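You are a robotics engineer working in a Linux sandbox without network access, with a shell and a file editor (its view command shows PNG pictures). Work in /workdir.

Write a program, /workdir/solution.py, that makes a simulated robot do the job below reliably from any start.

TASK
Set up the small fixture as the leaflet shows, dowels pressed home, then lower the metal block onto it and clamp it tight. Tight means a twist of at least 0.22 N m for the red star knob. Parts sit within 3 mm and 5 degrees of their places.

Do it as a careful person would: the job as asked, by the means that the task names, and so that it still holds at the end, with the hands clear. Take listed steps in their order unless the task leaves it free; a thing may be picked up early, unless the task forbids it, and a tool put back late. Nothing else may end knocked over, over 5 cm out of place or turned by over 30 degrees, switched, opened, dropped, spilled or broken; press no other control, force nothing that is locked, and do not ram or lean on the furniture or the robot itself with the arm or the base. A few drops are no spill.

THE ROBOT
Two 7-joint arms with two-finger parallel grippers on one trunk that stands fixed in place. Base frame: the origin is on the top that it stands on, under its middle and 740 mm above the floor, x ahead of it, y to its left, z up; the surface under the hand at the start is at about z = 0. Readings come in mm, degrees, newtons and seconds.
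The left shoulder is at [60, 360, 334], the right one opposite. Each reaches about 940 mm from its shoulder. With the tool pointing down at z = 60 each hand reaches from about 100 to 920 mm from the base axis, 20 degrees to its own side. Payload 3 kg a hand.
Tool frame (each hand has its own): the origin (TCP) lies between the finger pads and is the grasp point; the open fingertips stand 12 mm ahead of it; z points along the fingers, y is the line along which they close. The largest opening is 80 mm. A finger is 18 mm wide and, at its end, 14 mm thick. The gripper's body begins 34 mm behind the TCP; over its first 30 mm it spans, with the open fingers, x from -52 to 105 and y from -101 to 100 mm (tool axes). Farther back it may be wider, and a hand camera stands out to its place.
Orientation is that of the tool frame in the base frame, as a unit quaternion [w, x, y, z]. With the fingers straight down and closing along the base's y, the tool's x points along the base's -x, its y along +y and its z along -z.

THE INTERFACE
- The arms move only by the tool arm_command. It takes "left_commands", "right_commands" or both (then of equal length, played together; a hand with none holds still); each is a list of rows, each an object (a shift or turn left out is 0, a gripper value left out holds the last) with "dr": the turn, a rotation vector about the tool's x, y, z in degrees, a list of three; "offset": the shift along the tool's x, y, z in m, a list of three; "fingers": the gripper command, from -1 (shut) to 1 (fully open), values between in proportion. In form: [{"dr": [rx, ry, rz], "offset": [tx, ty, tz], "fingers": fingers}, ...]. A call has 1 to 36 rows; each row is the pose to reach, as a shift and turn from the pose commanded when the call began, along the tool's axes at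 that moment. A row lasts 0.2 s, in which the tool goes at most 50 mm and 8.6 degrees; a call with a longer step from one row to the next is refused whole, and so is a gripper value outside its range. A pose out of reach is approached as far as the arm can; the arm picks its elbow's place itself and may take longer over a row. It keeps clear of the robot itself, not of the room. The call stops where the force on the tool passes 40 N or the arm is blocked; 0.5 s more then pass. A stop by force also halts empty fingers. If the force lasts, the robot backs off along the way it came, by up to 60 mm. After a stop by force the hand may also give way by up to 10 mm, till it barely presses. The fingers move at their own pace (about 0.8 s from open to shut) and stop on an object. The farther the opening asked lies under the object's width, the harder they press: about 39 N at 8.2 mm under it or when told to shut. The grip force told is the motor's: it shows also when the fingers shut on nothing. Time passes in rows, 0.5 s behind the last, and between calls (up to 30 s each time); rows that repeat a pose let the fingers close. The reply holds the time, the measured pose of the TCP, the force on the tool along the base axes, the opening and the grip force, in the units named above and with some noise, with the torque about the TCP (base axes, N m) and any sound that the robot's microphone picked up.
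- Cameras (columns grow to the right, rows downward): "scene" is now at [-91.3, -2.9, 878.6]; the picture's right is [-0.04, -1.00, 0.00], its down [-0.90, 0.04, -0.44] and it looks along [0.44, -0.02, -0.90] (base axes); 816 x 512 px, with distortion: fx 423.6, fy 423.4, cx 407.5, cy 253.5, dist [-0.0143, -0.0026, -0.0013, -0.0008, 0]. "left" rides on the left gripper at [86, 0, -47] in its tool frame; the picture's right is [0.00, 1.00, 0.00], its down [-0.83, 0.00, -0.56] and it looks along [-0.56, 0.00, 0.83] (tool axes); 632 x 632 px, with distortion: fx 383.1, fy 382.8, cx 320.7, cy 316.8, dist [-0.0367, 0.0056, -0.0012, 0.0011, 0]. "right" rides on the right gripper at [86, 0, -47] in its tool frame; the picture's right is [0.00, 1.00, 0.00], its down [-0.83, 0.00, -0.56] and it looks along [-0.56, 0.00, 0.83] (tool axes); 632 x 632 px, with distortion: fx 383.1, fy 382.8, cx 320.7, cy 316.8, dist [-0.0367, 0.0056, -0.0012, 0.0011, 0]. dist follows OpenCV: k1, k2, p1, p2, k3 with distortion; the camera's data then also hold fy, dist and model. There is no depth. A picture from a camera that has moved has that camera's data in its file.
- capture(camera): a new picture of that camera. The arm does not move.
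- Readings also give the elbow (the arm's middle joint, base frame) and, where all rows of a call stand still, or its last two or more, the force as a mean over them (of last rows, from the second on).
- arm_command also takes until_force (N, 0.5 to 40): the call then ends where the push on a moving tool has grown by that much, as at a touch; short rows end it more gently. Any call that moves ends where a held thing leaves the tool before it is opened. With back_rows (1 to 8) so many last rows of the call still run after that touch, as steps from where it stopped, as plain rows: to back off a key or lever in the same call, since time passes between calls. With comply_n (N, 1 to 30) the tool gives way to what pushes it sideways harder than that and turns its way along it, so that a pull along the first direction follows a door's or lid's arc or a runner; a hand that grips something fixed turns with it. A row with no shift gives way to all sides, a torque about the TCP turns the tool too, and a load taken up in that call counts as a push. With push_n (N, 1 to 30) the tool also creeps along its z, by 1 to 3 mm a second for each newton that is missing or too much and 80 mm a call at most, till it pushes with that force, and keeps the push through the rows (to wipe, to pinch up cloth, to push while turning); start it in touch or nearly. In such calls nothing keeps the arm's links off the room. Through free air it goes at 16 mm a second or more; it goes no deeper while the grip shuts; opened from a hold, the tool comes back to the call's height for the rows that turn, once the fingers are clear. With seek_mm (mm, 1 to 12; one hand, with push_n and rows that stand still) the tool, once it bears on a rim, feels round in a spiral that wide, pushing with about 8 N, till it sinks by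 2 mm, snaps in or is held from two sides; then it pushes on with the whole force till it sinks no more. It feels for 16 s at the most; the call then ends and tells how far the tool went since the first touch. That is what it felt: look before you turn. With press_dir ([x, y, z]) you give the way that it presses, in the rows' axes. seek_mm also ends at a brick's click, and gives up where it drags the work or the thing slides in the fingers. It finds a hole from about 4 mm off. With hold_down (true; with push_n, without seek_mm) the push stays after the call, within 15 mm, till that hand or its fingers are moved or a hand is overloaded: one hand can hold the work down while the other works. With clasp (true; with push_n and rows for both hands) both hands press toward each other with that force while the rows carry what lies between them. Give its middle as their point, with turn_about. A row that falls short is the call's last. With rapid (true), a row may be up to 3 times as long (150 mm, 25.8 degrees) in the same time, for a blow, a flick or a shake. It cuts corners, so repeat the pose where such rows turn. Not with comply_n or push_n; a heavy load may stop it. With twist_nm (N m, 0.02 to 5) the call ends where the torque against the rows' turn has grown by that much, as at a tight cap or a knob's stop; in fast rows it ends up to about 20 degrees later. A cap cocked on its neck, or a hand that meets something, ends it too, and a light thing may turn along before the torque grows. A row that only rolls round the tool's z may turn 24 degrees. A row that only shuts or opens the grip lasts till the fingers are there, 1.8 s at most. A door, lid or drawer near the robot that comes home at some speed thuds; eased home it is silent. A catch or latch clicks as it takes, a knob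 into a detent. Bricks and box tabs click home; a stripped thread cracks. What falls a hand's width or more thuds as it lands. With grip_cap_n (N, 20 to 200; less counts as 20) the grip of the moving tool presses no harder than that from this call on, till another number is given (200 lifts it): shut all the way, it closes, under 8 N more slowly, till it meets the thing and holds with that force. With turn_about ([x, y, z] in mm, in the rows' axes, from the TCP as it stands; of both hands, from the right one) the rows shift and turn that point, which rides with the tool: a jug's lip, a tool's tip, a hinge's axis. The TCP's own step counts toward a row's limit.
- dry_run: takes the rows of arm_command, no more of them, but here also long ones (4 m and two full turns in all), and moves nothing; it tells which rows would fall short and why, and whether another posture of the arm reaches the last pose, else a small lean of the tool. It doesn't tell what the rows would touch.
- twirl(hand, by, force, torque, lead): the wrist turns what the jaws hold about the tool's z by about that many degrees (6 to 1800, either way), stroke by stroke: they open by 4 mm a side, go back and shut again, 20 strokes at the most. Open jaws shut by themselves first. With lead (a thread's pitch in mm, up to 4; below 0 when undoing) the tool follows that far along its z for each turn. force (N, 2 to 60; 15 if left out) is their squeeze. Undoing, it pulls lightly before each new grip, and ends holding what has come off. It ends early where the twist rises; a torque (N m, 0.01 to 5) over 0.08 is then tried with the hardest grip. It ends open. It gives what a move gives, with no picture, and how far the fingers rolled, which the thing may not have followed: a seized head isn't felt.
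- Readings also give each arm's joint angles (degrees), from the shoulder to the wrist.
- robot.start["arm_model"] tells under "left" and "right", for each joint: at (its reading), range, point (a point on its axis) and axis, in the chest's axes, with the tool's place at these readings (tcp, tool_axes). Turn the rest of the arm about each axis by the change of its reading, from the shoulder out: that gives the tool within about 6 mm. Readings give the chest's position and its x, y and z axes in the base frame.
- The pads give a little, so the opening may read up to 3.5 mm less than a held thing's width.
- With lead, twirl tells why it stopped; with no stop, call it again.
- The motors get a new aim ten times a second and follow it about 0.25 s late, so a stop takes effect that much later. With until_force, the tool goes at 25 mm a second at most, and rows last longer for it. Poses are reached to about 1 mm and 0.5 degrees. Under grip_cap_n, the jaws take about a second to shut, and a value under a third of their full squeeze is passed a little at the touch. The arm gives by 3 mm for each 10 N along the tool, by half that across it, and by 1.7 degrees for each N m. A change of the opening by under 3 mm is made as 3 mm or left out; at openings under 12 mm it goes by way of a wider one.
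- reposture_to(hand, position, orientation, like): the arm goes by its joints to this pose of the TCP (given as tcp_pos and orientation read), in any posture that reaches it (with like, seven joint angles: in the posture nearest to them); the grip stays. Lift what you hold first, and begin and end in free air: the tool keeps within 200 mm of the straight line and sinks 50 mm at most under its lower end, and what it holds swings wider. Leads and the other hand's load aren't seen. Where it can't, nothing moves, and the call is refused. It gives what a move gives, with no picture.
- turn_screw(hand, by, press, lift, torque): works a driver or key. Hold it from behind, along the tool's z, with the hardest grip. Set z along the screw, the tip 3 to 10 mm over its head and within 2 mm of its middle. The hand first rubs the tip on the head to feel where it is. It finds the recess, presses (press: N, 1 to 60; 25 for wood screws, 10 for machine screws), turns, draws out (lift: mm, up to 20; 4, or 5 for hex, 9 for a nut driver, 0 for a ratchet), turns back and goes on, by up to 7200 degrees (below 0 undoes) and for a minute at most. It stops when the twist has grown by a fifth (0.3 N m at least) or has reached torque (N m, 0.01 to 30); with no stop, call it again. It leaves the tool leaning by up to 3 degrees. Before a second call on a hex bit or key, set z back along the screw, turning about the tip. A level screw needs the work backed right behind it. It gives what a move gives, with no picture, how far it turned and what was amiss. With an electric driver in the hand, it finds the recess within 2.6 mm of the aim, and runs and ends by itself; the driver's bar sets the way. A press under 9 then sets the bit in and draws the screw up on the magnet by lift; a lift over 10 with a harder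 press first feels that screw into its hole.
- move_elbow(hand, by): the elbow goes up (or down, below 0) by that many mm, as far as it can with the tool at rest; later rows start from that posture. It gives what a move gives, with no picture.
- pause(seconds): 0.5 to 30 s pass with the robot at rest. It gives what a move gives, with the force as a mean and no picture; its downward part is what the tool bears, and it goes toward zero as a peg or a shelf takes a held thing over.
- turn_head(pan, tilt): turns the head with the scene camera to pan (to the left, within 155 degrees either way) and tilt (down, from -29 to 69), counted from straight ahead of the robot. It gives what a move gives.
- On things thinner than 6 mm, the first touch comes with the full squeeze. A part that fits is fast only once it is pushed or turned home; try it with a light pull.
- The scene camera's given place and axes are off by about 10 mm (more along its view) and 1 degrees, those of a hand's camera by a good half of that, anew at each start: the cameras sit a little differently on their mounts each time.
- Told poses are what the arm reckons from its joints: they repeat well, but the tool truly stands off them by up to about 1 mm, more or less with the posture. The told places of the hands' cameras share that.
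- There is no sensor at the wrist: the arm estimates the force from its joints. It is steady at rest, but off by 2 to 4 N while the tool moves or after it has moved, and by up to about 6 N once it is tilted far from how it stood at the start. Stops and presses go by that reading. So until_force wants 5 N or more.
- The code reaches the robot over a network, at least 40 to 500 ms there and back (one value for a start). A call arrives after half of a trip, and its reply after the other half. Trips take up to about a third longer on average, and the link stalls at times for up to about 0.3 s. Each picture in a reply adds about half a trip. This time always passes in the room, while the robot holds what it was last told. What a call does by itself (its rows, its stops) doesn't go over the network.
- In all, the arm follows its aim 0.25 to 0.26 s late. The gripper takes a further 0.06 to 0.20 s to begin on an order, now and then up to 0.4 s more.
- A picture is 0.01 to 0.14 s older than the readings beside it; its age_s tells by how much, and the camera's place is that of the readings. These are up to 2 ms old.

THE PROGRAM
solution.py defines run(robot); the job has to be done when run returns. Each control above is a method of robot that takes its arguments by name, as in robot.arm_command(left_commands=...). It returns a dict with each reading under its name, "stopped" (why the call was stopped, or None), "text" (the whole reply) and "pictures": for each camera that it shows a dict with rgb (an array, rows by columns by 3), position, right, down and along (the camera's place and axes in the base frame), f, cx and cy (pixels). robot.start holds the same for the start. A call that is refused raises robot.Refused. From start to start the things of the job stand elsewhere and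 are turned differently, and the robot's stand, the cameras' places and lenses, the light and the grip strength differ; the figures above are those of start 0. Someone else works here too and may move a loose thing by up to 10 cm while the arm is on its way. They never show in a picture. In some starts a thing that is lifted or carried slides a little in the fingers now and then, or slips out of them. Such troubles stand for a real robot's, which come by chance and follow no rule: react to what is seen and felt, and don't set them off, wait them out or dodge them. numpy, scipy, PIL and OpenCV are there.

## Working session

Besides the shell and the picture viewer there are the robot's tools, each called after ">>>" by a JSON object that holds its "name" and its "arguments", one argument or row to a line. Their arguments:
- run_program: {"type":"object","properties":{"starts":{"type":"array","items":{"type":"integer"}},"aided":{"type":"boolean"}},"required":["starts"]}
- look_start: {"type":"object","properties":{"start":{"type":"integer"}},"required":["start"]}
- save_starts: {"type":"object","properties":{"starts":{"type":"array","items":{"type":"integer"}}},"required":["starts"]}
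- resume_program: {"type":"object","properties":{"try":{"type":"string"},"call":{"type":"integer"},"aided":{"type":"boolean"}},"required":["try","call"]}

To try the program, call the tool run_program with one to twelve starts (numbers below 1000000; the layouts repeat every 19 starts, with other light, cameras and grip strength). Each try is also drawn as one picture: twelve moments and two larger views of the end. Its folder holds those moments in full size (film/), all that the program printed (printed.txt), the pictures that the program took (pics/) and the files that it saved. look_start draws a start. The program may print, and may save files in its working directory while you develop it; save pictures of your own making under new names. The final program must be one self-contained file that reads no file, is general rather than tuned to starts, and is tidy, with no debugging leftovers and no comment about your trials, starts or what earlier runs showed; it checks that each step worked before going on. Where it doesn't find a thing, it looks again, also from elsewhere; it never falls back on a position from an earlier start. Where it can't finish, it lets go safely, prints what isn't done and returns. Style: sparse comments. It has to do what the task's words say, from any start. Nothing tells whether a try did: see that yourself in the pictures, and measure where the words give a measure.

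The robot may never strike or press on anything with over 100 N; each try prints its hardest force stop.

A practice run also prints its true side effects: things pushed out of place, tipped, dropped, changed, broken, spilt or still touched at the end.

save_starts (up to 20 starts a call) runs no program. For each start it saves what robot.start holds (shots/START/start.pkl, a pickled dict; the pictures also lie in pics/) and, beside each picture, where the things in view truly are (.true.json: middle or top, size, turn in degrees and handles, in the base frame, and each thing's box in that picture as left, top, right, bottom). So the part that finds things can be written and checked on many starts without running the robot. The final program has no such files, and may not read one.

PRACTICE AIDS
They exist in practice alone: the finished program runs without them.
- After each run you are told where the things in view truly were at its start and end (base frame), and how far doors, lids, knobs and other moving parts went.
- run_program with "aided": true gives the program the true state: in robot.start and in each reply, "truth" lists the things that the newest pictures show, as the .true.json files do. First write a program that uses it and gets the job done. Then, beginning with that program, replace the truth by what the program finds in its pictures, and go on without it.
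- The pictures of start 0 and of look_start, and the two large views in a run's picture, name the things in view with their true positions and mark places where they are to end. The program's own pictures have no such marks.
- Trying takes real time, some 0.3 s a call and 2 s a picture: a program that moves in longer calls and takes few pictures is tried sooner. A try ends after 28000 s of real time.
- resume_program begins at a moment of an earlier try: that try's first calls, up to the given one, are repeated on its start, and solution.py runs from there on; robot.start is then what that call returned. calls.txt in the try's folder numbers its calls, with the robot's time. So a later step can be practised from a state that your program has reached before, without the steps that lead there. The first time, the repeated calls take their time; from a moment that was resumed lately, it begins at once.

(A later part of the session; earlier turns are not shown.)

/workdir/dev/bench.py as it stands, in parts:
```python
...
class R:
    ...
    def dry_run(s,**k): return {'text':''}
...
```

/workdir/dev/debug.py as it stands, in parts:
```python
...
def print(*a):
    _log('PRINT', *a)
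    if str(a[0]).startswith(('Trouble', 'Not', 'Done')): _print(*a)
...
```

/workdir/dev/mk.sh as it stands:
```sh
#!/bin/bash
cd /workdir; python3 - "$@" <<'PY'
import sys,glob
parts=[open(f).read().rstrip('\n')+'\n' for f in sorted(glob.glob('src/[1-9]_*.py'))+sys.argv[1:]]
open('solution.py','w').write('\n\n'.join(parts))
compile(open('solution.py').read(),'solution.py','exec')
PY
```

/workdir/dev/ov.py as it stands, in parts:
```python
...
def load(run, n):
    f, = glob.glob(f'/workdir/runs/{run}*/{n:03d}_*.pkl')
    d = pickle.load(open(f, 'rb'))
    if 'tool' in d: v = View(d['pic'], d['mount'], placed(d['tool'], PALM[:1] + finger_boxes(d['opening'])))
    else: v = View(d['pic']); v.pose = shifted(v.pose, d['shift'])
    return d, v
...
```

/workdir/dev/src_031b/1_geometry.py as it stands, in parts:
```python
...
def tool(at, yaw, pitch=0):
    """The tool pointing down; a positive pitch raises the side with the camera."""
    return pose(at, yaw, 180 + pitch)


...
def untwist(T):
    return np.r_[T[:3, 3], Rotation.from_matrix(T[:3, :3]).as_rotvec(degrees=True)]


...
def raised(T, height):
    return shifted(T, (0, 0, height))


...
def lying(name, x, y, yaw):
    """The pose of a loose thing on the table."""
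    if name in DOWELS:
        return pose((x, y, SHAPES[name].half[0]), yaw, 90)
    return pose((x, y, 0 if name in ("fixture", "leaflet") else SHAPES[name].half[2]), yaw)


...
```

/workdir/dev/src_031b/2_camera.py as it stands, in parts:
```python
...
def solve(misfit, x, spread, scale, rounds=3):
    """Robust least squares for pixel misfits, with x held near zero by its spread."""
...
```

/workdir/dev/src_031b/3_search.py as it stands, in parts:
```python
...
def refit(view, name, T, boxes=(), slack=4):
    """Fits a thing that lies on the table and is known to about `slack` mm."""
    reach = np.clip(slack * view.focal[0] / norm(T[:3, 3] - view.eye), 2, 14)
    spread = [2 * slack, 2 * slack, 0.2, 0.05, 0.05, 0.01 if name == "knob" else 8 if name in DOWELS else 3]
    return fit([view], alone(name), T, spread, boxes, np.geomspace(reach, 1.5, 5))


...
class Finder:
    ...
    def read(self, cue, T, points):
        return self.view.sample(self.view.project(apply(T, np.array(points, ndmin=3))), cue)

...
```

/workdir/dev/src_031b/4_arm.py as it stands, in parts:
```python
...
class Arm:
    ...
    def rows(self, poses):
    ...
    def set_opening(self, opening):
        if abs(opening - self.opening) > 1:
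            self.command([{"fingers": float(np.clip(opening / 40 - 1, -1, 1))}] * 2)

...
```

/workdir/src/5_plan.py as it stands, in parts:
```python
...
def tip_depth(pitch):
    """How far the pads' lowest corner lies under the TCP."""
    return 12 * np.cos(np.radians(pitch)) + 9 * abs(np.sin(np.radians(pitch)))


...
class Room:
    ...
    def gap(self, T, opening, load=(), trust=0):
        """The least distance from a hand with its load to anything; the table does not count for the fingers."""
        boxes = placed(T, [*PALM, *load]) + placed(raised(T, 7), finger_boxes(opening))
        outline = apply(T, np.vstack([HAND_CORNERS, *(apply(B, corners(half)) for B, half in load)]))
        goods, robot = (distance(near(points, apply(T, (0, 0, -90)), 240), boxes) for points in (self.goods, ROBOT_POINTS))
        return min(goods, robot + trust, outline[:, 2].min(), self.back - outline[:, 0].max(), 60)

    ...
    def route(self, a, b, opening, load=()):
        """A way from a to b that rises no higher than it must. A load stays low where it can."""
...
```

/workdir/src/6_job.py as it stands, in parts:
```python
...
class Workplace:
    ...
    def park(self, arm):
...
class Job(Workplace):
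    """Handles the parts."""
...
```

```bash
cd /workdir/dev && python3 -c "
import cv2; im=cv2.imread('a.png'); cv2.imwrite('a.png',im[:,:1500])"
```

```text
(no output)
```

View /workdir/dev/a.png

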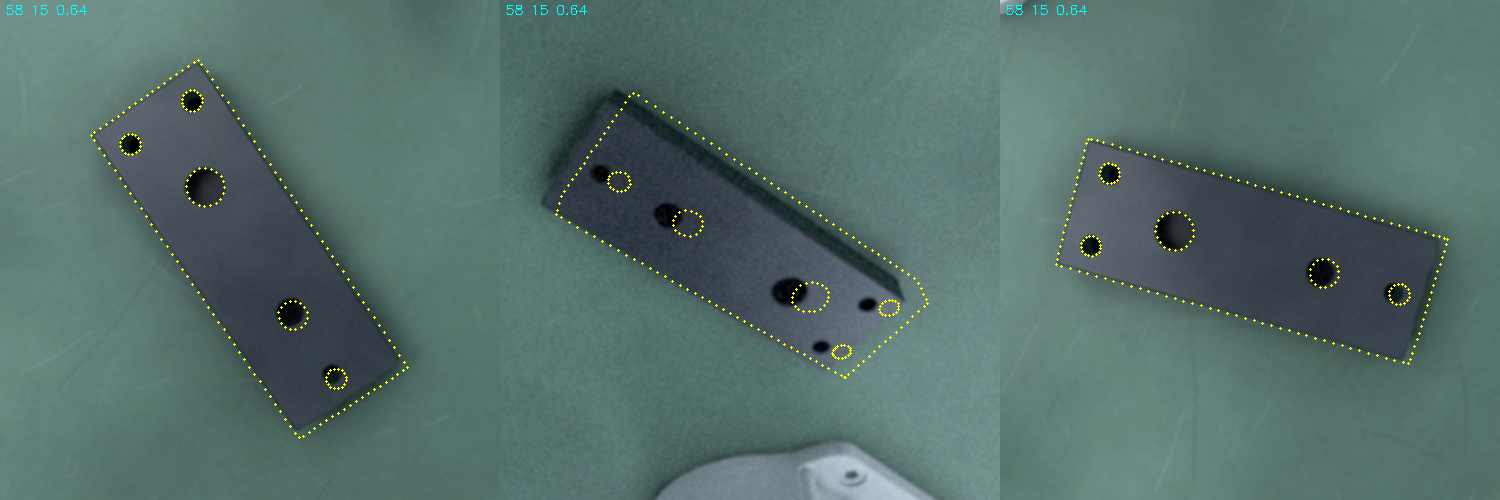

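```bash
cd /workdir/dev && sed -n 1,48p ../runs/034_start58/log.txt | cut -c1-200; python3 - <<'E'
from ov import *
for n in (11,15,16,17,20,21,22):
    d,v=load('034_start58',n)
    F=d['things']['fixture']
    T0=lying('plate',190,180,-96 if n>11 else -100)
    a=refit(v,'plate',T0,(),8)
    v.pose=F@inv(d['fixture'])@v.pose
    b=refit(v,'plate',T0,(),8)
    print(n,v.eye,a[0][:3,3],round(a[1],2),b[0][:3,3],round(b[1],2),d['pic'].get('age_s'), untwist(d['fixture']))
E
```

```text
 #1 t1 arm_co l [478.8  78.9 400.1] f [-0.1 -0.8  1. ] o 80.1 q [ 24 -10   9 120   2  70  33]  
 #2 t2 arm_co r [ 519.  -272.5  400.1] f [0.3 0.1 0.5] o 80.1 q [  5 -16   5 126   2  70  10]  
 > survey
  #4 t9 arm_co l [428.3 618.6 399.7] f [ 2.4  0.3 -0.3] o 80.1 q [  1 -23 -32 129 -13  72 -24]  
  #5 t10 repost l [428.3 618.1 399.7] f [ 0.9 -1.3  0. ] o 80.1 q [-17 -20 -16 129  -6  71 -30]  
  #6 t11 repost l [428.4 618.1 400.2] f [ 0.2 -0.7 -0.6] o 80.1 q [-34 -20  -1 129  -1  70 -35]  
  #8 t16 arm_co r [ 428.8 -617.9  400. ] f [ 1.7  0.7 -0.2] o 80.1 q [-10 -21 -22 129  -8  71 -28]  
  #9 t17 repost r [ 428.6 -618.   400.4] f [ 1.   0.8 -0.2] o 80.1 q [-23 -20 -11 129  -4  70 -32]  
  #10 t18 repost r [ 428.5 -618.3  400.3] f [ 0.9  0.9 -0.1] o 80.1 q [-35 -20   0 129   0  70 -35]  
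  pic 001 scene #11
  = []
 > calibrate left
  #14 t30 arm_co l [390.3 -43.7 209.3] f [ 1.5 -0.4 -0.1] o 80.1 q [  4  22  43 115   8  70  43]  
  #15 t31 arm_co l [389.  -41.8 205.7] f [ 0.4  1.3 -1.5] o 80.1 q [  4  22  43 116   8  70  44]  
  pic 002 left #16
  #19 t35 arm_co l [343.4 -56.7 206.8] f [0.5 0.2 1.4] o 80.1 q [  9   4  44 137  19  40  82]  
  pic 003 left #20
  #23 t42 arm_co l [359.1  18.2 178.5] f [ 1.6  0.  -0.3] o 80.1 q [  6  -1  43 146   1  36 -42]  
  pic 004 left #24
  #27 t45 arm_co l [372.9 -26.3 206.2] f [ 1.3 -1.4 -0.2] o 80.1 q [ 10   5  45 134 -25  48 -62]  
  pic 005 left #28
  [324.7 -49.7   0.2  -0.1   0.1  -1.3] [ 4.6  1.7  0.   0.1 -0.3  1.4]
 > calibrate right
  #30 t54 arm_co l [429.1 618.4 399.2] f [ 1.6  0.4 -0.7] o 80.1 q [-39 -19   3 129   1  70 -36]  
  #31 t55 arm_co l [429.3 618.1 399.6] f [2.1 0.  0.7] o 80.1 q [-38 -19   3 129   1  70 -36]  
  #34 t63 arm_co r [386.  -50.2 206.3] f [-0.6 -0.1  1.3] o 80.1 q [  0   9  38 128  14  69  31]  
  pic 006 right #35
  #38 t66 arm_co r [341.2 -35.5 206.9] f [ 1.2  0.2 -0.1] o 80.1 q [ -1 -12  47 148  34  45  66]  
  pic 007 right #39
  #42 t73 arm_co r [ 354.6 -110.3  178.2] f [ 0.7  1.6 -0.1] o 80.1 q [ 12 -13  30 158  12  34 -57]  
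  pic 008 right #43
  #46 t77 arm_co r [370.9 -65.3 206.6] f [0.2 1.4 0. ] o 80.1 q [ 13 -10  34 149 -14  41 -75]  
  pic 009 right #47
  [326.1 -51.7   0.   -0.1   0.    0.6] [-2.8  1.3 -2.5  0.   0.2 -1.1]
 > mount plate
  > bring plate
   > inspect plate
    > survey
     #49 t86 arm_co r [ 427.9 -618.5  400.9] f [-0.1  1.6 -1.4] o 80.1 q [-32 -20  -3 129  -1  70 -34]  
     pic 010 scene #50 ([191.0, 181.0, 9.0], 170.0, 0)
     = []
    #53 t96 arm_co l [226.  122.3 134. ] f [1.9 1.  0.5] o 80.1 q [  2  11  54 145 -10  75   5]  
    #54 t97 arm_co l [225.9 122.3 121.5] f [-0.1  0.5 -1.3] o 80.1 q [  2  14  53 145 -12  73   7]  
    pic 011 left #55 ([191.0, 181.0, 9.0], 170.0, 0)
    <[191.2 181.9   9.2] y-101.1>
   #57 t106 arm_co l [427.9 618.3 400.2] f [ 1.3 -1.1 -0.6] o 80.1 q [-38 -20   3 129   1  70 -36]  
   #58 t107 arm_co l [428.9 618.3 400.2] f [ 0.2 -0.3  0.1] o 80.1 q [-38 -19   3 129   1  70 -36]  
   > pick right plate <[191.2 181.9   9.2] y-101.1>
11 [211.62 141.4  215.05] [191.23 181.89   9.22] 0.96 [184.97 175.22   9.13] 0.96 0.026 [324.73 -49.66   0.17  -0.09   0.09  -1.29]
15 [171.01 191.5  319.85] [189.24 179.79   9.  ] 0.84 [183.02 173.13   8.99] 0.84 0.046 [324.73 -49.66   0.17  -0.09   0.09  -1.29]
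16 [279.29  34.93 270.53] [190.98 179.27   8.89] 0.95 [190.98 179.27   8.89] 0.95 0.03 [326.08 -51.71   0.05  -0.07   0.     0.62]
17 [184.46 195.35 317.62] [189.05 179.88   9.02] 0.85 [182.87 173.38   9.03] 0.91 0.022 [324.73 -49.66   0.17  -0.09   0.09  -1.29]
20 [166.17 183.24 323.38] [189.31 180.02   9.05] 0.95 [183.08 173.33   9.04] 0.96 0.022 [324.73 -49.66   0.17  -0.09   0.09  -1.29]
21 [272.21  26.99 277.63] [190.85 179.38   8.94] 0.96 [190.85 179.38   8.94] 0.96 0.032 [326.08 -51.71   0.05  -0.07   0.     0.62]
22 [178.11 187.33 325.79] [189.37 179.92   9.03] 0.92 [183.16 173.67   9.01] 0.9 0.028 [324.73 -49.66   0.17  -0.09   0.09  -1.29]
```

```bash
cd /workdir && for f in runs/027*/log.txt runs/031*/log.txt runs/034*/log.txt; do echo -n "$(echo $f | cut -d/ -f2) "; grep -E '^  \[.*\] \[.*\]$' $f | head -2 | tr '\n' ' '; echo; done
```

```text
027_start1   [325.3 -49.2   0.2   0.    0.1  -0.9] [ 4.5 -1.   0.1  0.2 -0.4  0.6]   [323.9 -49.7   0.1   0.    0.1  -1. ] [ 1.2  9.2 -1.6 -0.3 -0.1  0.9] 
027_start2   [324.9  49.9   0.2  -0.    0.1   0.9] [  2.2   3.5 -17.6   0.1   0.3  -0.6]   [323.5  48.3  -0.2   0.    0.1   0.6] [ 5.3  4.3  0.4  0.6  0.  -0.5] 
027_start25   [276.2   0.4   0.3  -0.   -0.   -1. ] [ 8.  -3.5 -5.1 -0.2 -0.1  0.5]   [274.9  -0.3  -0.    0.    0.1  -0.3] [ 1.1  1.5 -5.  -0.  -0.3  0.5] 
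027_start28   [324.8  50.    0.3   0.    0.   -0.4] [ 6.2 -4.4  2.3 -0.1  0.4  0.7]   [326.2  49.6   0.   -0.    0.1  -0.3] [-4.  -4.1 -2.6 -0.  -0.   0.1] 
027_start30   [325.2 -99.9   0.1  -0.    0.1   0.1] [ 3.4  2.5 12.6 -0.1 -0.6  0.3]   [ 326.1 -100.5    0.    -0.1   -0.    -0.3] [-0.6  5.7 -2.2 -0.5 -0.5 -0.2] 
027_start31   [ 275.  -100.    -0.1   -0.1    0.1   -0.4] [-2.6  2.   3.5  0.2 -0.1  1.1]   [ 274.8 -102.2    0.3   -0.    -0.     0.8] [ 1.5 -2.7 -6.3  0.   0.  -1.3] 
027_start32   [ 224.  -100.1    0.2   -0.     0.1   -0. ] [-4.5  4.4  2.7  0.3  0.  -0.3]   [224.9 -99.4   0.3   0.    0.1   0.3] [ 3.2 -3.1 10.2 -0.1 -0.3 -0.3] 
027_start34   [325.4  50.    0.2  -0.    0.1  -0.1] [  1.5  -3.6 -21.6  -0.3  -0.1   0.6]   [324.   48.9  -0.1   0.1   0.2   0.6] [-0.6  0.1 -6.  -0.5 -0.1 -0.9] 
031_start38   [325.6   0.2   0.1  -0.    0.   -0.4] [ 2.9  0.2 -8.5 -0.6 -0.5 -0. ]   [323.8  -1.1   0.1  -0.1   0.    0.9] [-0.8 -2.  -2.7 -0.3 -0.1 -0.5] 
031_start41   [ 325.7 -149.8    0.     0.     0.    -0.4] [-0.3 -0.2  2.   0.6  0.3 -0.1]   [ 324.3 -150.7   -0.1   -0.     0.1    0.3] [ 1.6 -1.6  3.9 -0.2  0.5 -0.5] 
031_start42   [275.1   0.    0.2  -0.    0.1  -0.5] [  2.2   0.4 -11.7   0.9  -0.2   0.6]   [272.9   1.    0.2  -0.    0.1  -0.3] [ -1.4   0.8 -10.8   0.    0.4   0.8] 
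031_start43   [325.2 -99.5   0.1   0.   -0.   -0.8] [ 1.5  3.5  3.2 -0.3 -0.3  0.4]   [ 324.9 -101.5   -0.2   -0.     0.     0.5] [-3.8 -0.7  6.1 -0.1 -0.2 -1.3] 
031_start45   [325.7 -50.5   0.    0.    0.    0.4] [-2.4 -3.5 -5.1  0.1  0.7 -0.8]   [324.8 -50.1   0.3   0.   -0.   -0. ] [0.7 1.1 8.2 0.6 0.4 0.3] 
031_start46   [324.5 -50.4   0.2  -0.    0.    0.4] [-7.3  0.4 -8.9  0.1  0.2 -0.1]   [325.8 -50.9   0.1  -0.    0.    0.3] [-7.5  4.1  0.9 -0.3  0.7  0. ] 
031_start48   [275.4  -0.2  -0.   -0.    0.   -0.4] [-2.4  0.8 -5.6 -0.1 -0.2  0.9]   [274.2  -1.2   0.2  -0.1   0.   -0. ] [-2.5  2.4 -5.5  0.8  0.6 -0.6] 
031_start52   [324.1 -48.9   0.    0.1   0.1  -0.3] [-1.7 -4.3  9.6 -0.3 -0.3  0.2]   [324.9 -48.9  -0.2   0.    0.1  -0.1] [ 6.6  0.7 -7.3 -0.   0.2 -0.1] 
031_start53   [325.4  49.9   0.3  -0.    0.   -0.3] [-3.8 -3.8 -1.2  0.3 -0.6 -0.3]   [325.   51.1  -0.2  -0.    0.   -0.2] [ 0.   1.4 -6.4 -0.3 -0.2 -0. ] 
031_start54   [325.2  50.4   0.1  -0.    0.1  -0.6] [ 1.3 -3.1 -8.1  0.9 -0.6  1.1]   [325.8  48.3   0.1  -0.    0.    0.4] [0.3 0.6 4.9 0.5 0.4 0.5] 
031_start55   [324.8 -49.5  -0.2   0.1   0.1  -0.5] [-3.4 -3.   8.9 -0.2 -0.2  0.8]   [324.1 -48.7   0.3   0.1   0.1  -0.1] [ 0.8  4.1 -5.1  0.5  0.   0.3] 
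031_start56   [324.9  50.   -0.1  -0.    0.   -0.4] [-6.  -5.2 -9.2  0.6 -0.1  0.3]   [325.6  50.5  -0.2  -0.    0.    0.2] [ -4.7  -1.4 -12.2   0.5  -0.1  -0.3] 
034_start57   [324.5   0.2  -0.    0.    0.1  -0. ] [-1.4  0.8 10.5 -0.2  0.3  0. ]   [325.2  -1.5   0.1  -0.    0.    0.6] [-6.3 -1.3 -2.5  0.1  0.2 -0.6] 
034_start58   [324.7 -49.7   0.2  -0.1   0.1  -1.3] [ 4.6  1.7  0.   0.1 -0.3  1.4]   [326.1 -51.7   0.   -0.1   0.    0.6] [-2.8  1.3 -2.5  0.   0.2 -1.1] 
034_start59   [324.9  49.2   0.1  -0.    0.1   0.3] [-4.6  2.2 -2.9 -0.1  0.9 -0.7]   [325.4  50.6   0.3  -0.    0.1   0.1] [ 0.9  1.   1.5 -0.5  0.5  0.2] 
034_start60   [ 325.2 -149.2    0.     0.     0.    -0.3] [ 2.2  1.1 -9.9 -0.3  0.4  0.7]   [ 326.2 -149.9    0.1   -0.     0.    -0.5] [-2.3 -0.2 -7.2 -0.   0.1  0.5] 
034_start61   [274.1   0.7   0.    0.1   0.   -0. ] [ 1.6  2.  -9.4 -0.4  0.2 -1. ]   [275.5   0.2   0.1   0.1   0.1  -0.7] [-0.1 -1.2  3.2 -0.5 -0.4  0.6] 
034_start63   [274.7  -0.4   0.3  -0.    0.   -0.2] [-4.7 -2.3  2.3 -0.4 -0.   0.3]   [274.7   0.3  -0.1  -0.1   0.1   0.6] [-8.1 -0.6  9.5  0.4  0.4 -0.4] 
034_start71   [324.8 -50.6   0.    0.    0.1   0.4] [-5.  -0.1  0.5 -0.4 -0.6  0.2]   [325.2 -51.3   0.1  -0.    0.   -0.1] [ 4.1 -2.8 -1.4 -0.1 -0.5  0.7] 
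034_start90   [324.9 -49.    0.    0.1  -0.   -0.8] [ 6.1  7.4 -5.1  0.1  0.5  0.5]   [325.4 -48.9   0.1   0.    0.   -0.3] [ 0.8  5.5 -2.1 -0.2 -0.4  0.5] 
```

```bash
cd /workdir && awk '/> mount thick/{n++} n>=1' runs/034_start63/log.txt | cut -c1-230 | grep -v dry_run | head -120
```

```text
 > mount thick
  > bring thick
   > inspect thick
    > survey
     #191 t378 arm_co r [ 463.5 -512.4  356.4] f [-0.7  0.1 -2.9] o 0.0 q [  5 -23 -24 137 -10  65 -37]  
     #192 t381 arm_co r [ 428.5 -617.9  399.9] f [-1.5 -0.5 -1.3] o 0.0 q [ -4 -22 -28 129 -11  71 -26]  
     #193 t382 repost r [ 428.3 -617.8  399.7] f [-0.8 -0.5 -2.2] o 0.0 q [-18 -20 -15 129  -6  71 -30]  
     #194 t383 repost r [ 428.2 -617.9  399.8] f [-0.9 -1.3 -0.9] o 0.0 q [-35 -19   0 129   0  70 -35]  
     pic 027 scene #195 ([210.0, -104.0, 8.0], 30.0, 90)
     = []
    #197 t387 arm_co r [ 428.2 -617.8  399.8] f [-0.9 -1.2 -0.9] o 79.6 q [-35 -19   0 129   0  70 -35]  
    #199 t395 arm_co r [233.9 -77.3 133. ] f [-1.5  0.3 -2.4] o 79.6 q [  8   4  50 148  -4  60   2]  
    #200 t396 arm_co r [231.9 -76.7 133. ] f [-2.  -0.2 -3. ] o 79.6 q [  8   3  50 148  -3  60   1]  
    pic 028 right #201 ([210.0, -104.0, 8.0], 30.0, 90)
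    <[ 210.1 -103.3    8. ] y30.4>
   #203 t404 arm_co r [ 427.2 -618.4  400.4] f [-1.1  0.9 -2.7] o 79.6 q [-35 -20   0 129   0  70 -35]  
   #204 t405 arm_co r [ 428.7 -618.4  400.4] f [-2.3  0.1 -3.1] o 79.6 q [-34 -19   0 129   0  71 -35]  
   > carry_off thick generator
    = False
   > drag thick
    #209 t492 arm_co l [428.9 619.2 399.3] f [ 0.4 -0.5  0.4] o 0.0 q [-36 -19   1 129   0  70 -36]  
    #211 t500 arm_co l [305.8   7.5 192.8] f [0.4 0.3 0.1] o 0.0 q [ 13  -9  43 150  10  37 -42]  
    #212 t503 arm_co l [ 202.8 -108.4   52.4] f [-0.9  0.2  1.4] o 0.0 q [ 34  28  34 136 -39  25 -19]  
    #213 t507 arm_co l [ 203.9 -107.6   27.6] f [-0.1  0.6  0.8] o 0.0 q [ 37  32  30 135 -43  23 -16] {'until_force': 6} stopped in row 16 (left hand): TOUCH
    #214 t512 arm_co l [183.7 -73.9  26.1] f [1.1 1.1 5.3] o 0.0 q [ 38  28  29 141 -46  18 -12] {'push_n': 8, 'press_dir': [1.224646799147353e-16, -0.0, 1.0]} 
    #215 t513 arm_co l [183.3 -73.3  63.5] f [-0.7 -0.9 -1.2] o 0.0 q [ 31  22  37 144 -37  22 -19]  
   > inspect thick
    > survey
     #217 t522 arm_co l [482.7 436.4 312.8] f [-0.3 -0.5 -1.8] o 0.0 q [-23 -20  12 142   5  57 -50]  
     #218 t525 arm_co l [430.2 618.2 400.7] f [-0.5 -1.7 -0.7] o 0.0 q [-38 -19   3 129   1  70 -36]  
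     pic 029 scene #219 ([199.0, -86.0, 8.0], 121.0, 90)
     = []
    #221 t529 arm_co l [430.2 618.2 400.7] f [-1.3 -1.  -1. ] o 80.0 q [-38 -19   3 129   1  70 -36]  
    #223 t538 arm_co l [304.4   6.2 193.9] f [ 1.6 -0.2  0.4] o 80.0 q [ -1   2  50 138  20  59  36]  
    #224 t540 arm_co l [224.9 -68.6 134.1] f [ 2.3 -0.7  0.8] o 80.0 q [  8  20  53 136  14  48  50]  
    pic 030 left #225 ([199.0, -86.0, 8.0], 121.0, 90)
    <[199.  -85.8   8. ] y31.2>
   #227 t549 arm_co l [461.4 512.3 360.9] f [ 0.1  0.4 -0.4] o 80.0 q [-35 -19  14 133   2  71 -23]  
   #228 t551 arm_co l [428.7 618.3 400. ] f [ 0.2 -0.9  0.3] o 80.0 q [-39 -20   4 129   1  70 -36]  
   > carry_off thick generator
    = False
   > drag thick
    #238 t738 arm_co l [428.7 618.3 399.9] f [ 0.4 -1.1  0.7] o 0.0 q [-39 -20   4 129   1  70 -36]  
    #240 t747 arm_co l [306.2   7.4 192. ] f [1.  0.2 0.2] o 0.0 q [  7  -4  50 143  -4  50 -29]  
    #241 t750 arm_co l [192.6 -89.9  55.3] f [1.8 1.7 0.2] o 0.0 q [ 30  32  43 132 -47  46  -8]  
    #242 t754 arm_co l [191.3 -91.4  28.4] f [ 0.8 -0.1  0.2] o 0.0 q [ 33  36  40 130 -51  45  -6] {'until_force': 6} stopped in row 16 (left hand): TOUCH
    #243 t758 arm_co l [151.2 -92.8  27.9] f [ 2.2 -1.2  5.4] o 0.0 q [ 36  35  41 131 -50  45  -1] {'push_n': 8, 'press_dir': [-0.25881904510252085, -0.0, 0.9659258262890684]} 
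    #244 t760 arm_co l [151.6 -91.8  65.6] f [ 0.5 -1.2 -0.3] o 0.0 q [ 32  30  46 133 -44  47  -5]  
   > inspect thick
    > survey
     #246 t768 arm_co l [490.2 387.  298. ] f [ 1.3 -3.1  0.2] o 0.0 q [-22 -17  19 140   2  59 -46]  
     #247 t772 arm_co l [428.5 616.9 399.8] f [ 0.8 -1.8 -0.2] o 0.0 q [-39 -20   4 129   1  70 -36]  
     pic 031 scene #248 ([161.0, -88.0, 8.0], 119.0, 90)
     = []
    #250 t776 arm_co l [428.5 616.8 400. ] f [ 0.5 -1.3 -0.3] o 80.0 q [-39 -20   4 129   1  70 -36]  
    #252 t784 arm_co l [278.4  -9.1 194.1] f [ 1.8 -1.3  1.3] o 80.0 q [ -4  -6  56 144  37  52  49]  
    #253 t786 arm_co l [189.8 -69.  133.6] f [ 0.7 -1.   0.5] o 80.0 q [  4  12  62 147  40  30  60]  
    pic 032 left #254 ([161.0, -88.0, 8.0], 119.0, 90)
    <[159.8 -85.8   8. ] y27.2>
   #256 t795 arm_co l [469.5 491.1 346.8] f [ 1.5 -1.5 -0.3] o 80.0 q [-36 -18  17 133   4  70 -15]  
   #257 t797 arm_co l [428.3 617.9 400.9] f [-0.1 -0.6 -0.4] o 80.0 q [-40 -20   5 129   1  70 -36]  
   > carry_off thick generator
    > pick right thick <[159.8 -85.8   8. ] y27.2>
     #264 t832 arm_co r [ 428.7 -618.5  400.3] f [-0.8  0.2 -1.1] o 39.6 q [-34 -19  -1 129   0  71 -35]  
     #266 t841 arm_co r [219.2 -70.9 109.1] f [ 0.1 -0.3 -1.8] o 39.6 q [  8   2  50 154   8  46  13]  
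     #267 t843 arm_co r [159.9 -85.3  66.3] f [-1.7  0.  -2.8] o 39.6 q [ 10  10  53 160   3  38  19]  
     pic 033 right #268 ([161.0, -88.0, 8.0], 119.0, 90)
     fit thick [ 1.7 -1.3  0. ] [-1.6  0.  -0. ] q 0.59 at [161.5 -87.1   8. ]
     #269 t845 arm_co r [161.2 -87.   38.3] f [-0.5 -0.4 -2.5] o 39.6 q [ 16  17  44 158  -9  34  26] {'until_force': 10} 
     #270 t847 arm_co r [161.3 -87.3  21.5] f [-0.9 -0.1 -1.2] o 39.6 q [ 19  21  39 158 -13  31  29] {'until_force': 10} 
     #271 t848 arm_co r [161.7 -86.4  16.4] f [-2.3  0.4 -0.8] o 39.6 q [ 20  22  38 157 -14  30  29] {'until_force': 10} 
     pic 034 right #272 ([161.0, -88.0, 8.0], 119.0, 90)
     fit thick [0.6 0.1 0.3] [-0.4 -0.   0. ] q 0.53 at [162.1 -87.    8.3]
     #273 t850 arm_co r [161.7 -86.5  16.4] f [-2.4  0.6 -1.9] o 14.8 q [ 20  22  38 157 -14  30  29]  
     #274 t852 arm_co r [161.7 -87.   40.8] f [-1.4  0.7 -4.5] o 14.8 q [ 15  17  45 158  -8  34  25]  
     grip [-3.1 -0.   7.8] [-87.5 -25.9 -41. ]
    > put_down right <[ 480.  -360.    16.2] y-47.8>
     #276 t855 arm_co r [245.1 -87.4 120.6] f [-1.5  1.7 -4.1] o 0.0 q [  2   0  50 153  13  51  13]  heard: thud | stopped in row 8 (right hand): the held thing left the tool; the commanded pose is now the measured one
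 PRINT Trouble: the right arm was stopped on its way: stopped in row 8 (right hand): the held thing left the tool; the commanded pose is now the measured one
 > recover thick
  #277 t856 pause r [245.1 -87.3 120.6] f [-1.   1.2 -3.6] o 0.0 q [  2   0  50 153  12  51  13] {'seconds': 0.5} 
  #278 t857 pause r [245.1 -87.3 120.6] f [-1.1  1.2 -3.5] o 0.0 q [  2   0  50 153  12  51  13] {'seconds': 0.5} 
  #279 t860 arm_co r [244.8 -87.6 180.9] f [-0.9  0.3 -2.8] o 0.0 q [  4 -13  48 151  21  64   7]  
 > mount thick
  > set_right thick
   > locate thick
    > survey
     #281 t868 arm_co r [ 427.6 -619.8  398.9] f [-1.1  1.3 -3.2] o 0.0 q [-34 -19  -1 129   0  70 -35]  
     #282 t869 arm_co r [ 428.4 -617.1  399.8] f [-1.8  0.8 -2.4] o 0.0 q [-34 -19  -1 129   0  70 -35]  
     pic 035 scene #283 ([23.0, -193.0, 8.0], 119.0, 90)
     = []
    > hunt thick [  25.1 -201.3    8. ] list
     #288 t880 arm_co l [227.3 -41.2 239.9] f [0.2 1.5 0.6] o 80.0 q [  0 -21  60 144  46  59  56]  
     #289 t885 arm_co l [  51.2 -178.6  151.1] f [ 2.6 -1.1 -0.1] o 80.0 q [ 28  24  60 140  26  11  98]  
     pic 036 left #290 ([23.0, -193.0, 8.0], 119.0, 90)
     #293 t894 arm_co l [484.4 289.4 317.8] f [ 0.3 -0.6  0.1] o 80.0 q [-27 -16  33 133  13  72  14]  
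     #294 t899 arm_co l [429.4 618.3 400.4] f [-0.3 -0.3 -0.6] o 80.0 q [-42 -20   6 130   2  70 -37]  
     #302 t910 arm_co l [240.2 -30.9 232.7] f [ 1.8 -1.1  0.5] o 80.0 q [ 16 -21  50 151  32  40 -55]  
     #303 t914 arm_co l [  73.6 -161.1  139.8] f [-0.7 -1.1  0.2] o 80.0 q [ 38  18  47 138  -8  23 -50]  
     pic 037 left #304 ([23.0, -193.0, 8.0], 119.0, 90)
     PRINT best False <[  25.5 -196.1    8. ] y-151.5> [-100.    0.   -0.] q 0.53
     PRINT best True <[  25.5 -195.9    8.3] y-151.8> [-99.8  -5.2  -2.9] q 0.60
     = (<[  25.5 -195.9    8.3] y-151.8>, 0.6029411764705882)
    = <[  25.5 -195.9    8.3] y-151.8>
  > bring thick
   > inspect thick
    > survey
     #306 t926 arm_co l [487.6 336.4 315.9] f [ 0.1  0.2 -1. ] o 80.0 q [-22 -23  23 144  15  56 -58]  
     #307 t931 arm_co l [428.  617.3 399.8] f [-0.2 -1.4  0.3] o 80.0 q [-44 -20   8 130   3  70 -38]  
     pic 038 scene #308 ([23.0, -193.0, 8.0], 119.0, 90)
     = []
    #310 t934 arm_co r [ 428.4 -617.4  399.7] f [-0.2  0.5 -1.2] o 79.6 q [-34 -20  -1 129   0  70 -35]  
    #312 t942 arm_co r [ 181.4 -139.4  147.8] f [-0.4 -0.1 -2. ] o 79.6 q [  6  -8  46 156  21  71   7]  
    #313 t944 arm_co r [  82.4 -162.7  121.1] f [-1.6 -1.1 -2.2] o 79.6 q [ 14 -13  54 167  36  68   5]  
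    pic 039 right #314 ([23.0, -193.0, 8.0], 119.0, 90)
    <[  21.6 -192.8    8. ] y27.6>
   #316 t952 arm_co r [ 412.7 -560.5  362.4] f [-1.2  0.1 -2.4] o 79.6 q [-33 -22   4 136  -3  73 -33]  
   #317 t954 arm_co r [ 428.4 -617.6  399.5] f [-2.   1.7 -1. ] o 79.6 q [-34 -20   0 130   0  70 -35]  
   > carry_off thick generator
    = False
```

View /workdir/runs/034_start63/film.png

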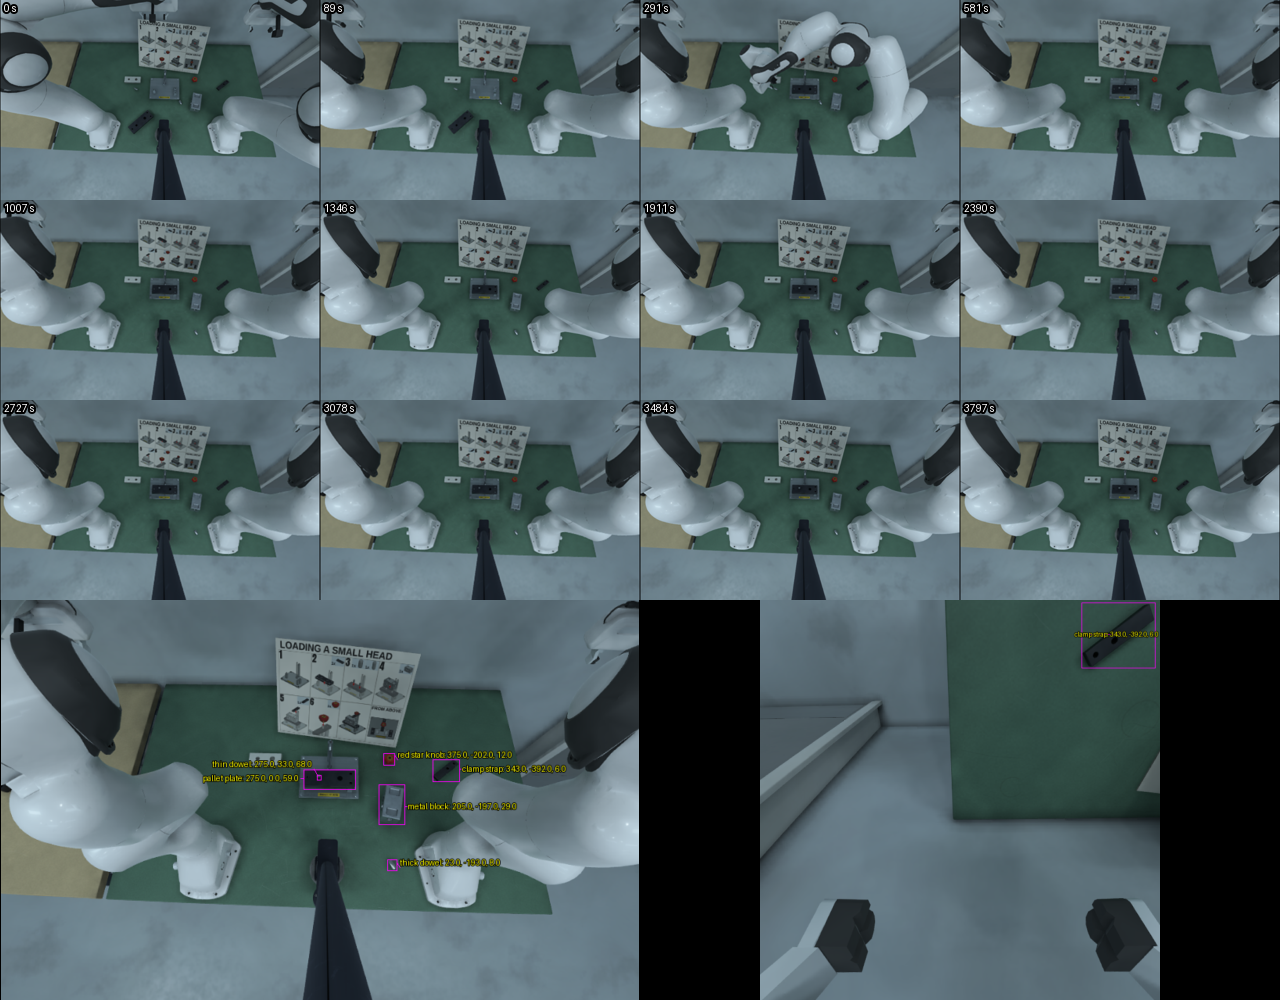

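```bash
cd /workdir && grep -n "ROBOT_" src/*.py; ls runs/034_start63/state_*; awk '/> mount thick/{n++} n==2' runs/034_start63/log.txt | cut -c1-330 | grep -A30 "carry_off" | head -50
```

```text
src/4_arm.py:4:ROBOT_BOXES = ([post(0, 0, 50, 0, 92), box(-100, 84, -28, 28, 88, 112), box(-50, 18, -18, 18, 112, 400)]
src/5_plan.py:5:ROBOT_POINTS = skin(ROBOT_BOXES, 20)
src/5_plan.py:165:        self.points = np.vstack([self.goods, ROBOT_POINTS])
src/5_plan.py:171:        goods, robot = (distance(near(points, apply(T, (0, 0, -90)), 240), boxes) for points in (self.goods, ROBOT_POINTS))
runs/034_start63/state_plate_47.st
runs/034_start63/state_thick_1070.st
runs/034_start63/state_thick_1219.st
runs/034_start63/state_thick_1371.st
runs/034_start63/state_thick_1520.st
runs/034_start63/state_thick_189.st
runs/034_start63/state_thick_279.st
runs/034_start63/state_thick_469.st
runs/034_start63/state_thick_616.st
runs/034_start63/state_thick_760.st
runs/034_start63/state_thick_916.st
runs/034_start63/state_thin_125.st
   > carry_off thick generator
    dry_run: right hand would fall short: row 23, 24, 25, 26 (row 23: joint 4 at its end (1 is at the shoulder); short by 81.0 mm and 2.0 degrees; no clear posture reaches the last pose from here; it does with the
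    dry_run: right hand would fall short: row 23, 24, 25, 26 (row 23: joint 4 at its end (1 is at the shoulder); short by 94.0 mm and 2.0 degrees; no clear posture reaches the last pose from here; it does with the
    dry_run: right hand would fall short: row 25, 26 (row 25: joint 2, 4 at its end (1 is at the shoulder); short by 235.0 mm and 0.0 degrees; no clear posture reaches the last pose from here; it does with the too
    dry_run: right hand would fall short: row 25, 26 (row 25: the arm would meet the robot's body; short by 239.0 mm and 0.0 degrees; no clear posture reaches the last pose from here; it does with the tool turned 
    dry_run: left hand would fall short: row 32, 33, 34, 35, 36 (row 32: the arm would meet the other arm; short by 39.0 mm and 1.0 degrees; no clear posture reaches the last pose from here; it does with the tool 
    dry_run: right hand would fall short: row 25, 26 (row 25: the arm would meet the robot's body; short by 259.0 mm and 0.0 degrees; no clear posture reaches the last pose from here; it does with the tool turned 
    dry_run: right hand would fall short: row 25, 26 (row 25: joint 2, 4 at its end (1 is at the shoulder); short by 235.0 mm and 0.0 degrees; no clear posture reaches the last pose from here; it does with the too
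    dry_run: left hand would fall short: row 33, 34, 35, 36 (row 33: the arm would meet the other arm; short by 69.0 mm and 4.0 degrees; no clear posture reaches the last pose from here; it does with the tool turn
    dry_run: left hand would fall short: row 32, 33, 34, 35, 36 (row 32: the arm would meet the other arm; short by 28.0 mm and 2.0 degrees; no clear posture reaches the last pose from here; it does with the tool 
    dry_run: right hand would fall short: row 23, 24, 25, 26 (row 23: joint 2, 4 at its end (1 is at the shoulder); short by 70.0 mm and 2.0 degrees; another posture of the arm reaches the last pose)
    dry_run: right hand would fall short: row 27, 28 (row 27: joint 2, 4 at its end (1 is at the shoulder); short by 236.0 mm and 0.0 degrees; another posture of the arm reaches the last pose)
    dry_run: right hand would fall short: row 26, 27 (row 26: joint 4, 7 at its end (1 is at the shoulder); short by 248.0 mm and 0.0 degrees; another posture of the arm reaches the last pose)
    dry_run: left hand would fall short: row 32, 33, 34, 35, 36 (row 32: the arm would meet the other arm; short by 24.0 mm and 0.0 degrees; another posture of the arm reaches the last pose)
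    dry_run: left hand would fall short: row 33, 34, 35, 36 (row 33: the arm would meet the other arm; short by 71.0 mm and 2.0 degrees; another posture of the arm reaches the last pose)
    dry_run: left hand would fall short: row 32, 33, 34, 35, 36 (row 32: the arm would meet the other arm; short by 34.0 mm and 3.0 degrees; no clear posture reaches the last pose from here; it does with the tool 
    dry_run: right hand would fall short: row 25, 26 (row 25: the arm would meet the robot's body; short by 223.0 mm and 0.0 degrees; no clear posture reaches the last pose from here; it does with the tool turned 
    dry_run: right hand would fall short: row 22, 23, 24, 25, 26 (row 22: joint 4 at its end (1 is at the shoulder); short by 31.0 mm and 1.0 degrees; no clear posture reaches the last pose from here; it does with
    dry_run: left hand would fall short: row 33, 34, 35, 36 (row 33: the arm would meet the other arm; short by 71.0 mm and 2.0 degrees; another posture of the arm reaches the last pose)
    dry_run: left hand would fall short: row 32, 33, 34, 35, 36 (row 32: the arm would meet the robot's body; short by 34.0 mm and 2.0 degrees; no clear posture reaches the last pose from here; it does with the to
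    dry_run: left hand would fall short: row 32, 33, 34, 35, 36 (row 32: the arm would meet the other arm; short by 31.0 mm and 0.0 degrees; no clear posture reaches the last pose from here; it does with the tool 
    dry_run: left hand would fall short: row 32, 33, 34, 35, 36 (row 32: the arm would meet the other arm; short by 35.0 mm and 2.0 degrees; no clear posture reaches the last pose from here; it does with the tool 
    dry_run: left hand would fall short: row 32, 33, 34, 35, 36 (row 32: the arm would meet the other arm; short by 39.0 mm and 2.0 degrees; no clear posture reaches the last pose from here; it does with the tool 
    dry_run: left hand would fall short: row 33, 34, 35, 36 (row 33: the arm would meet the robot's body; short by 62.0 mm and 2.0 degrees; no clear posture reaches the last pose from here; it does with the tool t
    dry_run: right hand would fall short: row 20, 21 (row 20: joint 2, 4 at its end (1 is at the shoulder); short by 46.0 mm and 4.0 degrees; another posture of the arm reaches the last pose)
    dry_run: right hand would fall short: row 20, 21 (row 20: joint 2, 4 at its end (1 is at the shoulder); short by 47.0 mm and 5.0 degrees; another posture of the arm reaches the last pose)
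    dry_run: right hand would fall short: row 20, 21, 22 (row 20: joint 2, 4 at its end (1 is at the shoulder); short by 44.0 mm and 5.0 degrees; another posture of the arm reaches the last pose)
    dry_run: right hand would fall short: row 20, 21, 22 (row 20: joint 2, 4 at its end (1 is at the shoulder); short by 46.0 mm and 4.0 degrees; another posture of the arm reaches the last pose)
    dry_run: right hand would fall short: row 20, 21 (row 20: joint 2, 4 at its end (1 is at the shoulder); short by 46.0 mm and 3.0 degrees; another posture of the arm reaches the last pose)
    dry_run: right hand would fall short: row 20, 21 (row 20: the arm would meet the robot's body; short by 72.0 mm and 7.0 degrees; another posture of the arm reaches the last pose)
    dry_run: right hand would fall short: row 20, 21 (row 20: the arm would meet the robot's body; short by 70.0 mm and 5.0 degrees; another posture of the arm reaches the last pose)
```

```bash
cd /workdir && echo /workdir/runs/034_start63/state_thick_469.st > dev/resume.txt && cat > dev/exp10.py <<'E'
def _work10(self):
    st = pickle.load(open(open('/workdir/dev/resume.txt').read().strip(), 'rb'))
    self.things, self.members, self.scene_shift = st['things'], st['members'], st['scene_shift']
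    for a, (m, f) in zip(self.arms, st['arms']): a.mount, a.fixture = m, f
    for arm in self.arms: self.park(arm); arm.set_opening(32)
    self.things = {'fixture': self.things['fixture']}
    raw = self.robot.r; out = []
    for spot in itertools.product((-30, 25, 80, 130), (-235, -190, -145, -100)):
        for arm in self.arms:
            room = self.room(arm)
            for pitch, yaw in itertools.product((-25, 0, 25, 45, 60), range(0, 360, 30)):
                P = tool((*spot, 1.5 + tip_depth(pitch)), yaw, pitch)
                if pitch < 0 and False: continue
                path = room.route(arm.pose, raised(P, 50), 32) + [P]
                poses = [path[round(k)] for k in np.linspace(len(path) - 1, 0, min(36, len(path)))[::-1]]
                try: text = raw.dry_run(**{arm.side + '_commands': arm.rows(poses)})['text']
                except raw.Refused as e: text = 'REFUSED'
                out.append((spot, arm.side, yaw, pitch, text, room.gap(P, 32), float(arm.chain.solve([P])[1][0])))
        pickle.dump(out, open('map.out', 'wb'))
Job.work = _work10
E
dev/mk.sh dev/debug.py dev/exp10.py
```

```text
(no output)
```

>>> {"name": "resume_program", "arguments": {
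  "try": "034_start63",
  "call": 469,
  "aided": true
}}

```text
start 63: the program ran to its end; ended at 2493 s after 1922 calls; force stops 0; side effects: none; picture: runs/035_start63/film.png
truly, at the start (base frame, mm): pallet plate middle [76.0, 140.0, 9.0], turned -46.0 degrees; metal block middle [205.0, -197.0, 29.0], turned -11.0 degrees; clamp strap middle [343.0, -392.0, 6.0], turned -141.0 degrees; thin dowel middle [298.0, 193.0, 6.0], turned -25.0 degrees; thick dowel middle [210.0, -104.0, 8.0], turned 30.0 degrees; red star knob middle [375.0, -202.0, 12.0], turned -110.0 degrees; leaflet middle [549.0, -33.0, 133.0], turned -97.0 degrees; dowel holder middle [365.0, 220.0, 8.0], turned -90.0 degrees
truly, at the end (base frame, mm): pallet plate middle [275.0, 0.0, 59.0], turned -90.0 degrees; metal block middle [205.0, -197.0, 29.0], turned -11.0 degrees; clamp strap middle [343.0, -392.0, 6.0], turned -141.0 degrees; thin dowel middle [275.0, 33.0, 68.0], turned 128.0 degrees; thick dowel middle [23.0, -193.0, 8.0], turned 119.0 degrees; red star knob middle [375.0, -202.0, 12.0], turned -110.0 degrees
```

```bash
cd /workdir; cat > dev/t40.py <<'E'
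import pickle,collections,sys
out=pickle.load(open(sys.argv[1],'rb'))
D=collections.defaultdict(dict)
for spot,side,yaw,pitch,text,gap,play in out:
    if 'fall short' not in text and text!='REFUSED': c='O' if gap>=4 else 'o'
    elif 'another posture' in text: c='P' if gap>=4 else 'p'
    elif text=='REFUSED': c='R'
    else: c='.' if gap>=4 else ' '
    D[spot,side][yaw,pitch]=c
for (spot,side),d in D.items():
    print(f'{str(spot):12s}',side[0],' | '.join(''.join(d[y,p] for y in range(0,360,30)) for p in (-25,0,25,45,60)))
print([t for *_,t,g,p in out if 'no clear' in t][:2])
E
python3 dev/t40.py runs/035_start63/map.out
```

```text
(-30, -235)  l          .   |              |    .         |     p        |     pp      
(-30, -235)  r          P   |              |    .         |     p        |     pp      
(-30, -190)  l .      .PPPP |  ... . .PPP. |  .PP.P.      |   p pP.      |     pp      
(-30, -190)  r .      .POPP |  ... . .PPP. |  .PPPO.      |   o pO.      |      p      
(-30, -145)  l pPp pP p  p  | pPP..  PppPp |  pp   pPPppP |       pP     |       pp    
(-30, -145)  r oPp pP o  p  | pPPPPppPppPp |  oo p oPPppP |       p.     |       o     
(-30, -100)  l  pPPp        |  pppp        |        pppp  |        PPp   |       ppp   
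(-30, -100)  r  oPPp        |  pooo  p  p  |        oopp  |        OOp   |        op   
(25, -235)   l          .   |              |              |              |   p p       
(25, -235)   r          .   |              |              |   p          |   p p       
(25, -190)   l        .OOO. |  ..    .PPP  |  .PP..       |  .o  p       |  p  pp      
(25, -190)   r        .PPP. |  ..    .PPP  |  .POP.       |  .o  o       |  po  o      
(25, -145)   l  Pp  Pp p  p |  pP.Pp pPppp | p p    PpppP | p      .     | p           
(25, -145)   r  Pp  Pp o  o | ppPPPpppPppp | p oo o PpppP | p      .     | p           
(25, -100)   l   pPPo       |   pppp  p    |         pppo |         P  O |            o
(25, -100)   r   pPPp       |   oppo  o  o |         oppp |         P  P |            o
(80, -235)   l         ..   |              |              |   ..         |   o         
(80, -235)   r         ..   |              |              |   ..         |  poo        
(80, -190)   l        OOOO. |         PPP  |  OO.O.       |  Ooo         |  op  p      
(80, -190)   r        PPPP. |         PPP  |  PO.O.       |  Ooo o       |  ooo o      
(80, -145)   l pPp pOOooO   | OpOOOOOoOOoO | OooOoo .ppp. | Oo   p       | oo          
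(80, -145)   r pPp pPPooO o | PpPPPPPpPPpP | PooOoopPp pP | Oooo         | oo          
(80, -100)   l   oPOOO  p   | o  OOOo  o o | O       opoO | O       p PO | op        po
(80, -100)   r   pPOOOo     | p  PPPp  p p | Oo oo   oppO | Oo      p PO | oo        po
(130, -235)  l        OOO.  |              |  .  .        | .OOO.        |  oo         
(130, -235)  r        PPP.  |              |  .  .        | .OOO.        |  ooo        
(130, -190)  l        OOOO. |  P  .  PPPP  |  OOOO.       | OOOoo        | ooo         
(130, -190)  r       pOOPP. |  P  P  PPPP  |  OOOP.       | OOOoo        | oooo        
(130, -145)  l pP ppOOooOOo | OOOOOOOOOOOO | OOoOOooPpppO | oOooo      O | oop        o
(130, -145)  r pP ppPOooOOo | PPPPPPPPPPPP | OOoOOopPpppP | oOooo p    O | oooo  p    o
(130, -100)  l  ppPOOooooo  | OooOOOOooOoo | OooooooopPOO | oop       Oo | oop       oo
(130, -100)  r oopOOOoooop  | PppPPPPppPpp | OooooooooPOO | ooooo     Oo | ooo       po
['left hand would fall short: row 30, 31, 32, 33, 34, 35, 36 (row 30: the arm would meet the other arm; short by 108.0 mm and 0.0 degrees; no clear posture reaches the last pose from here)', 'left hand would fall short: row 29, 30, 31, 32, 33, 34, 35, 36 (row 29: the arm would meet the other arm; short by 37.0 mm and 1.0 degrees; no clear posture reaches the last pose from here)']
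```

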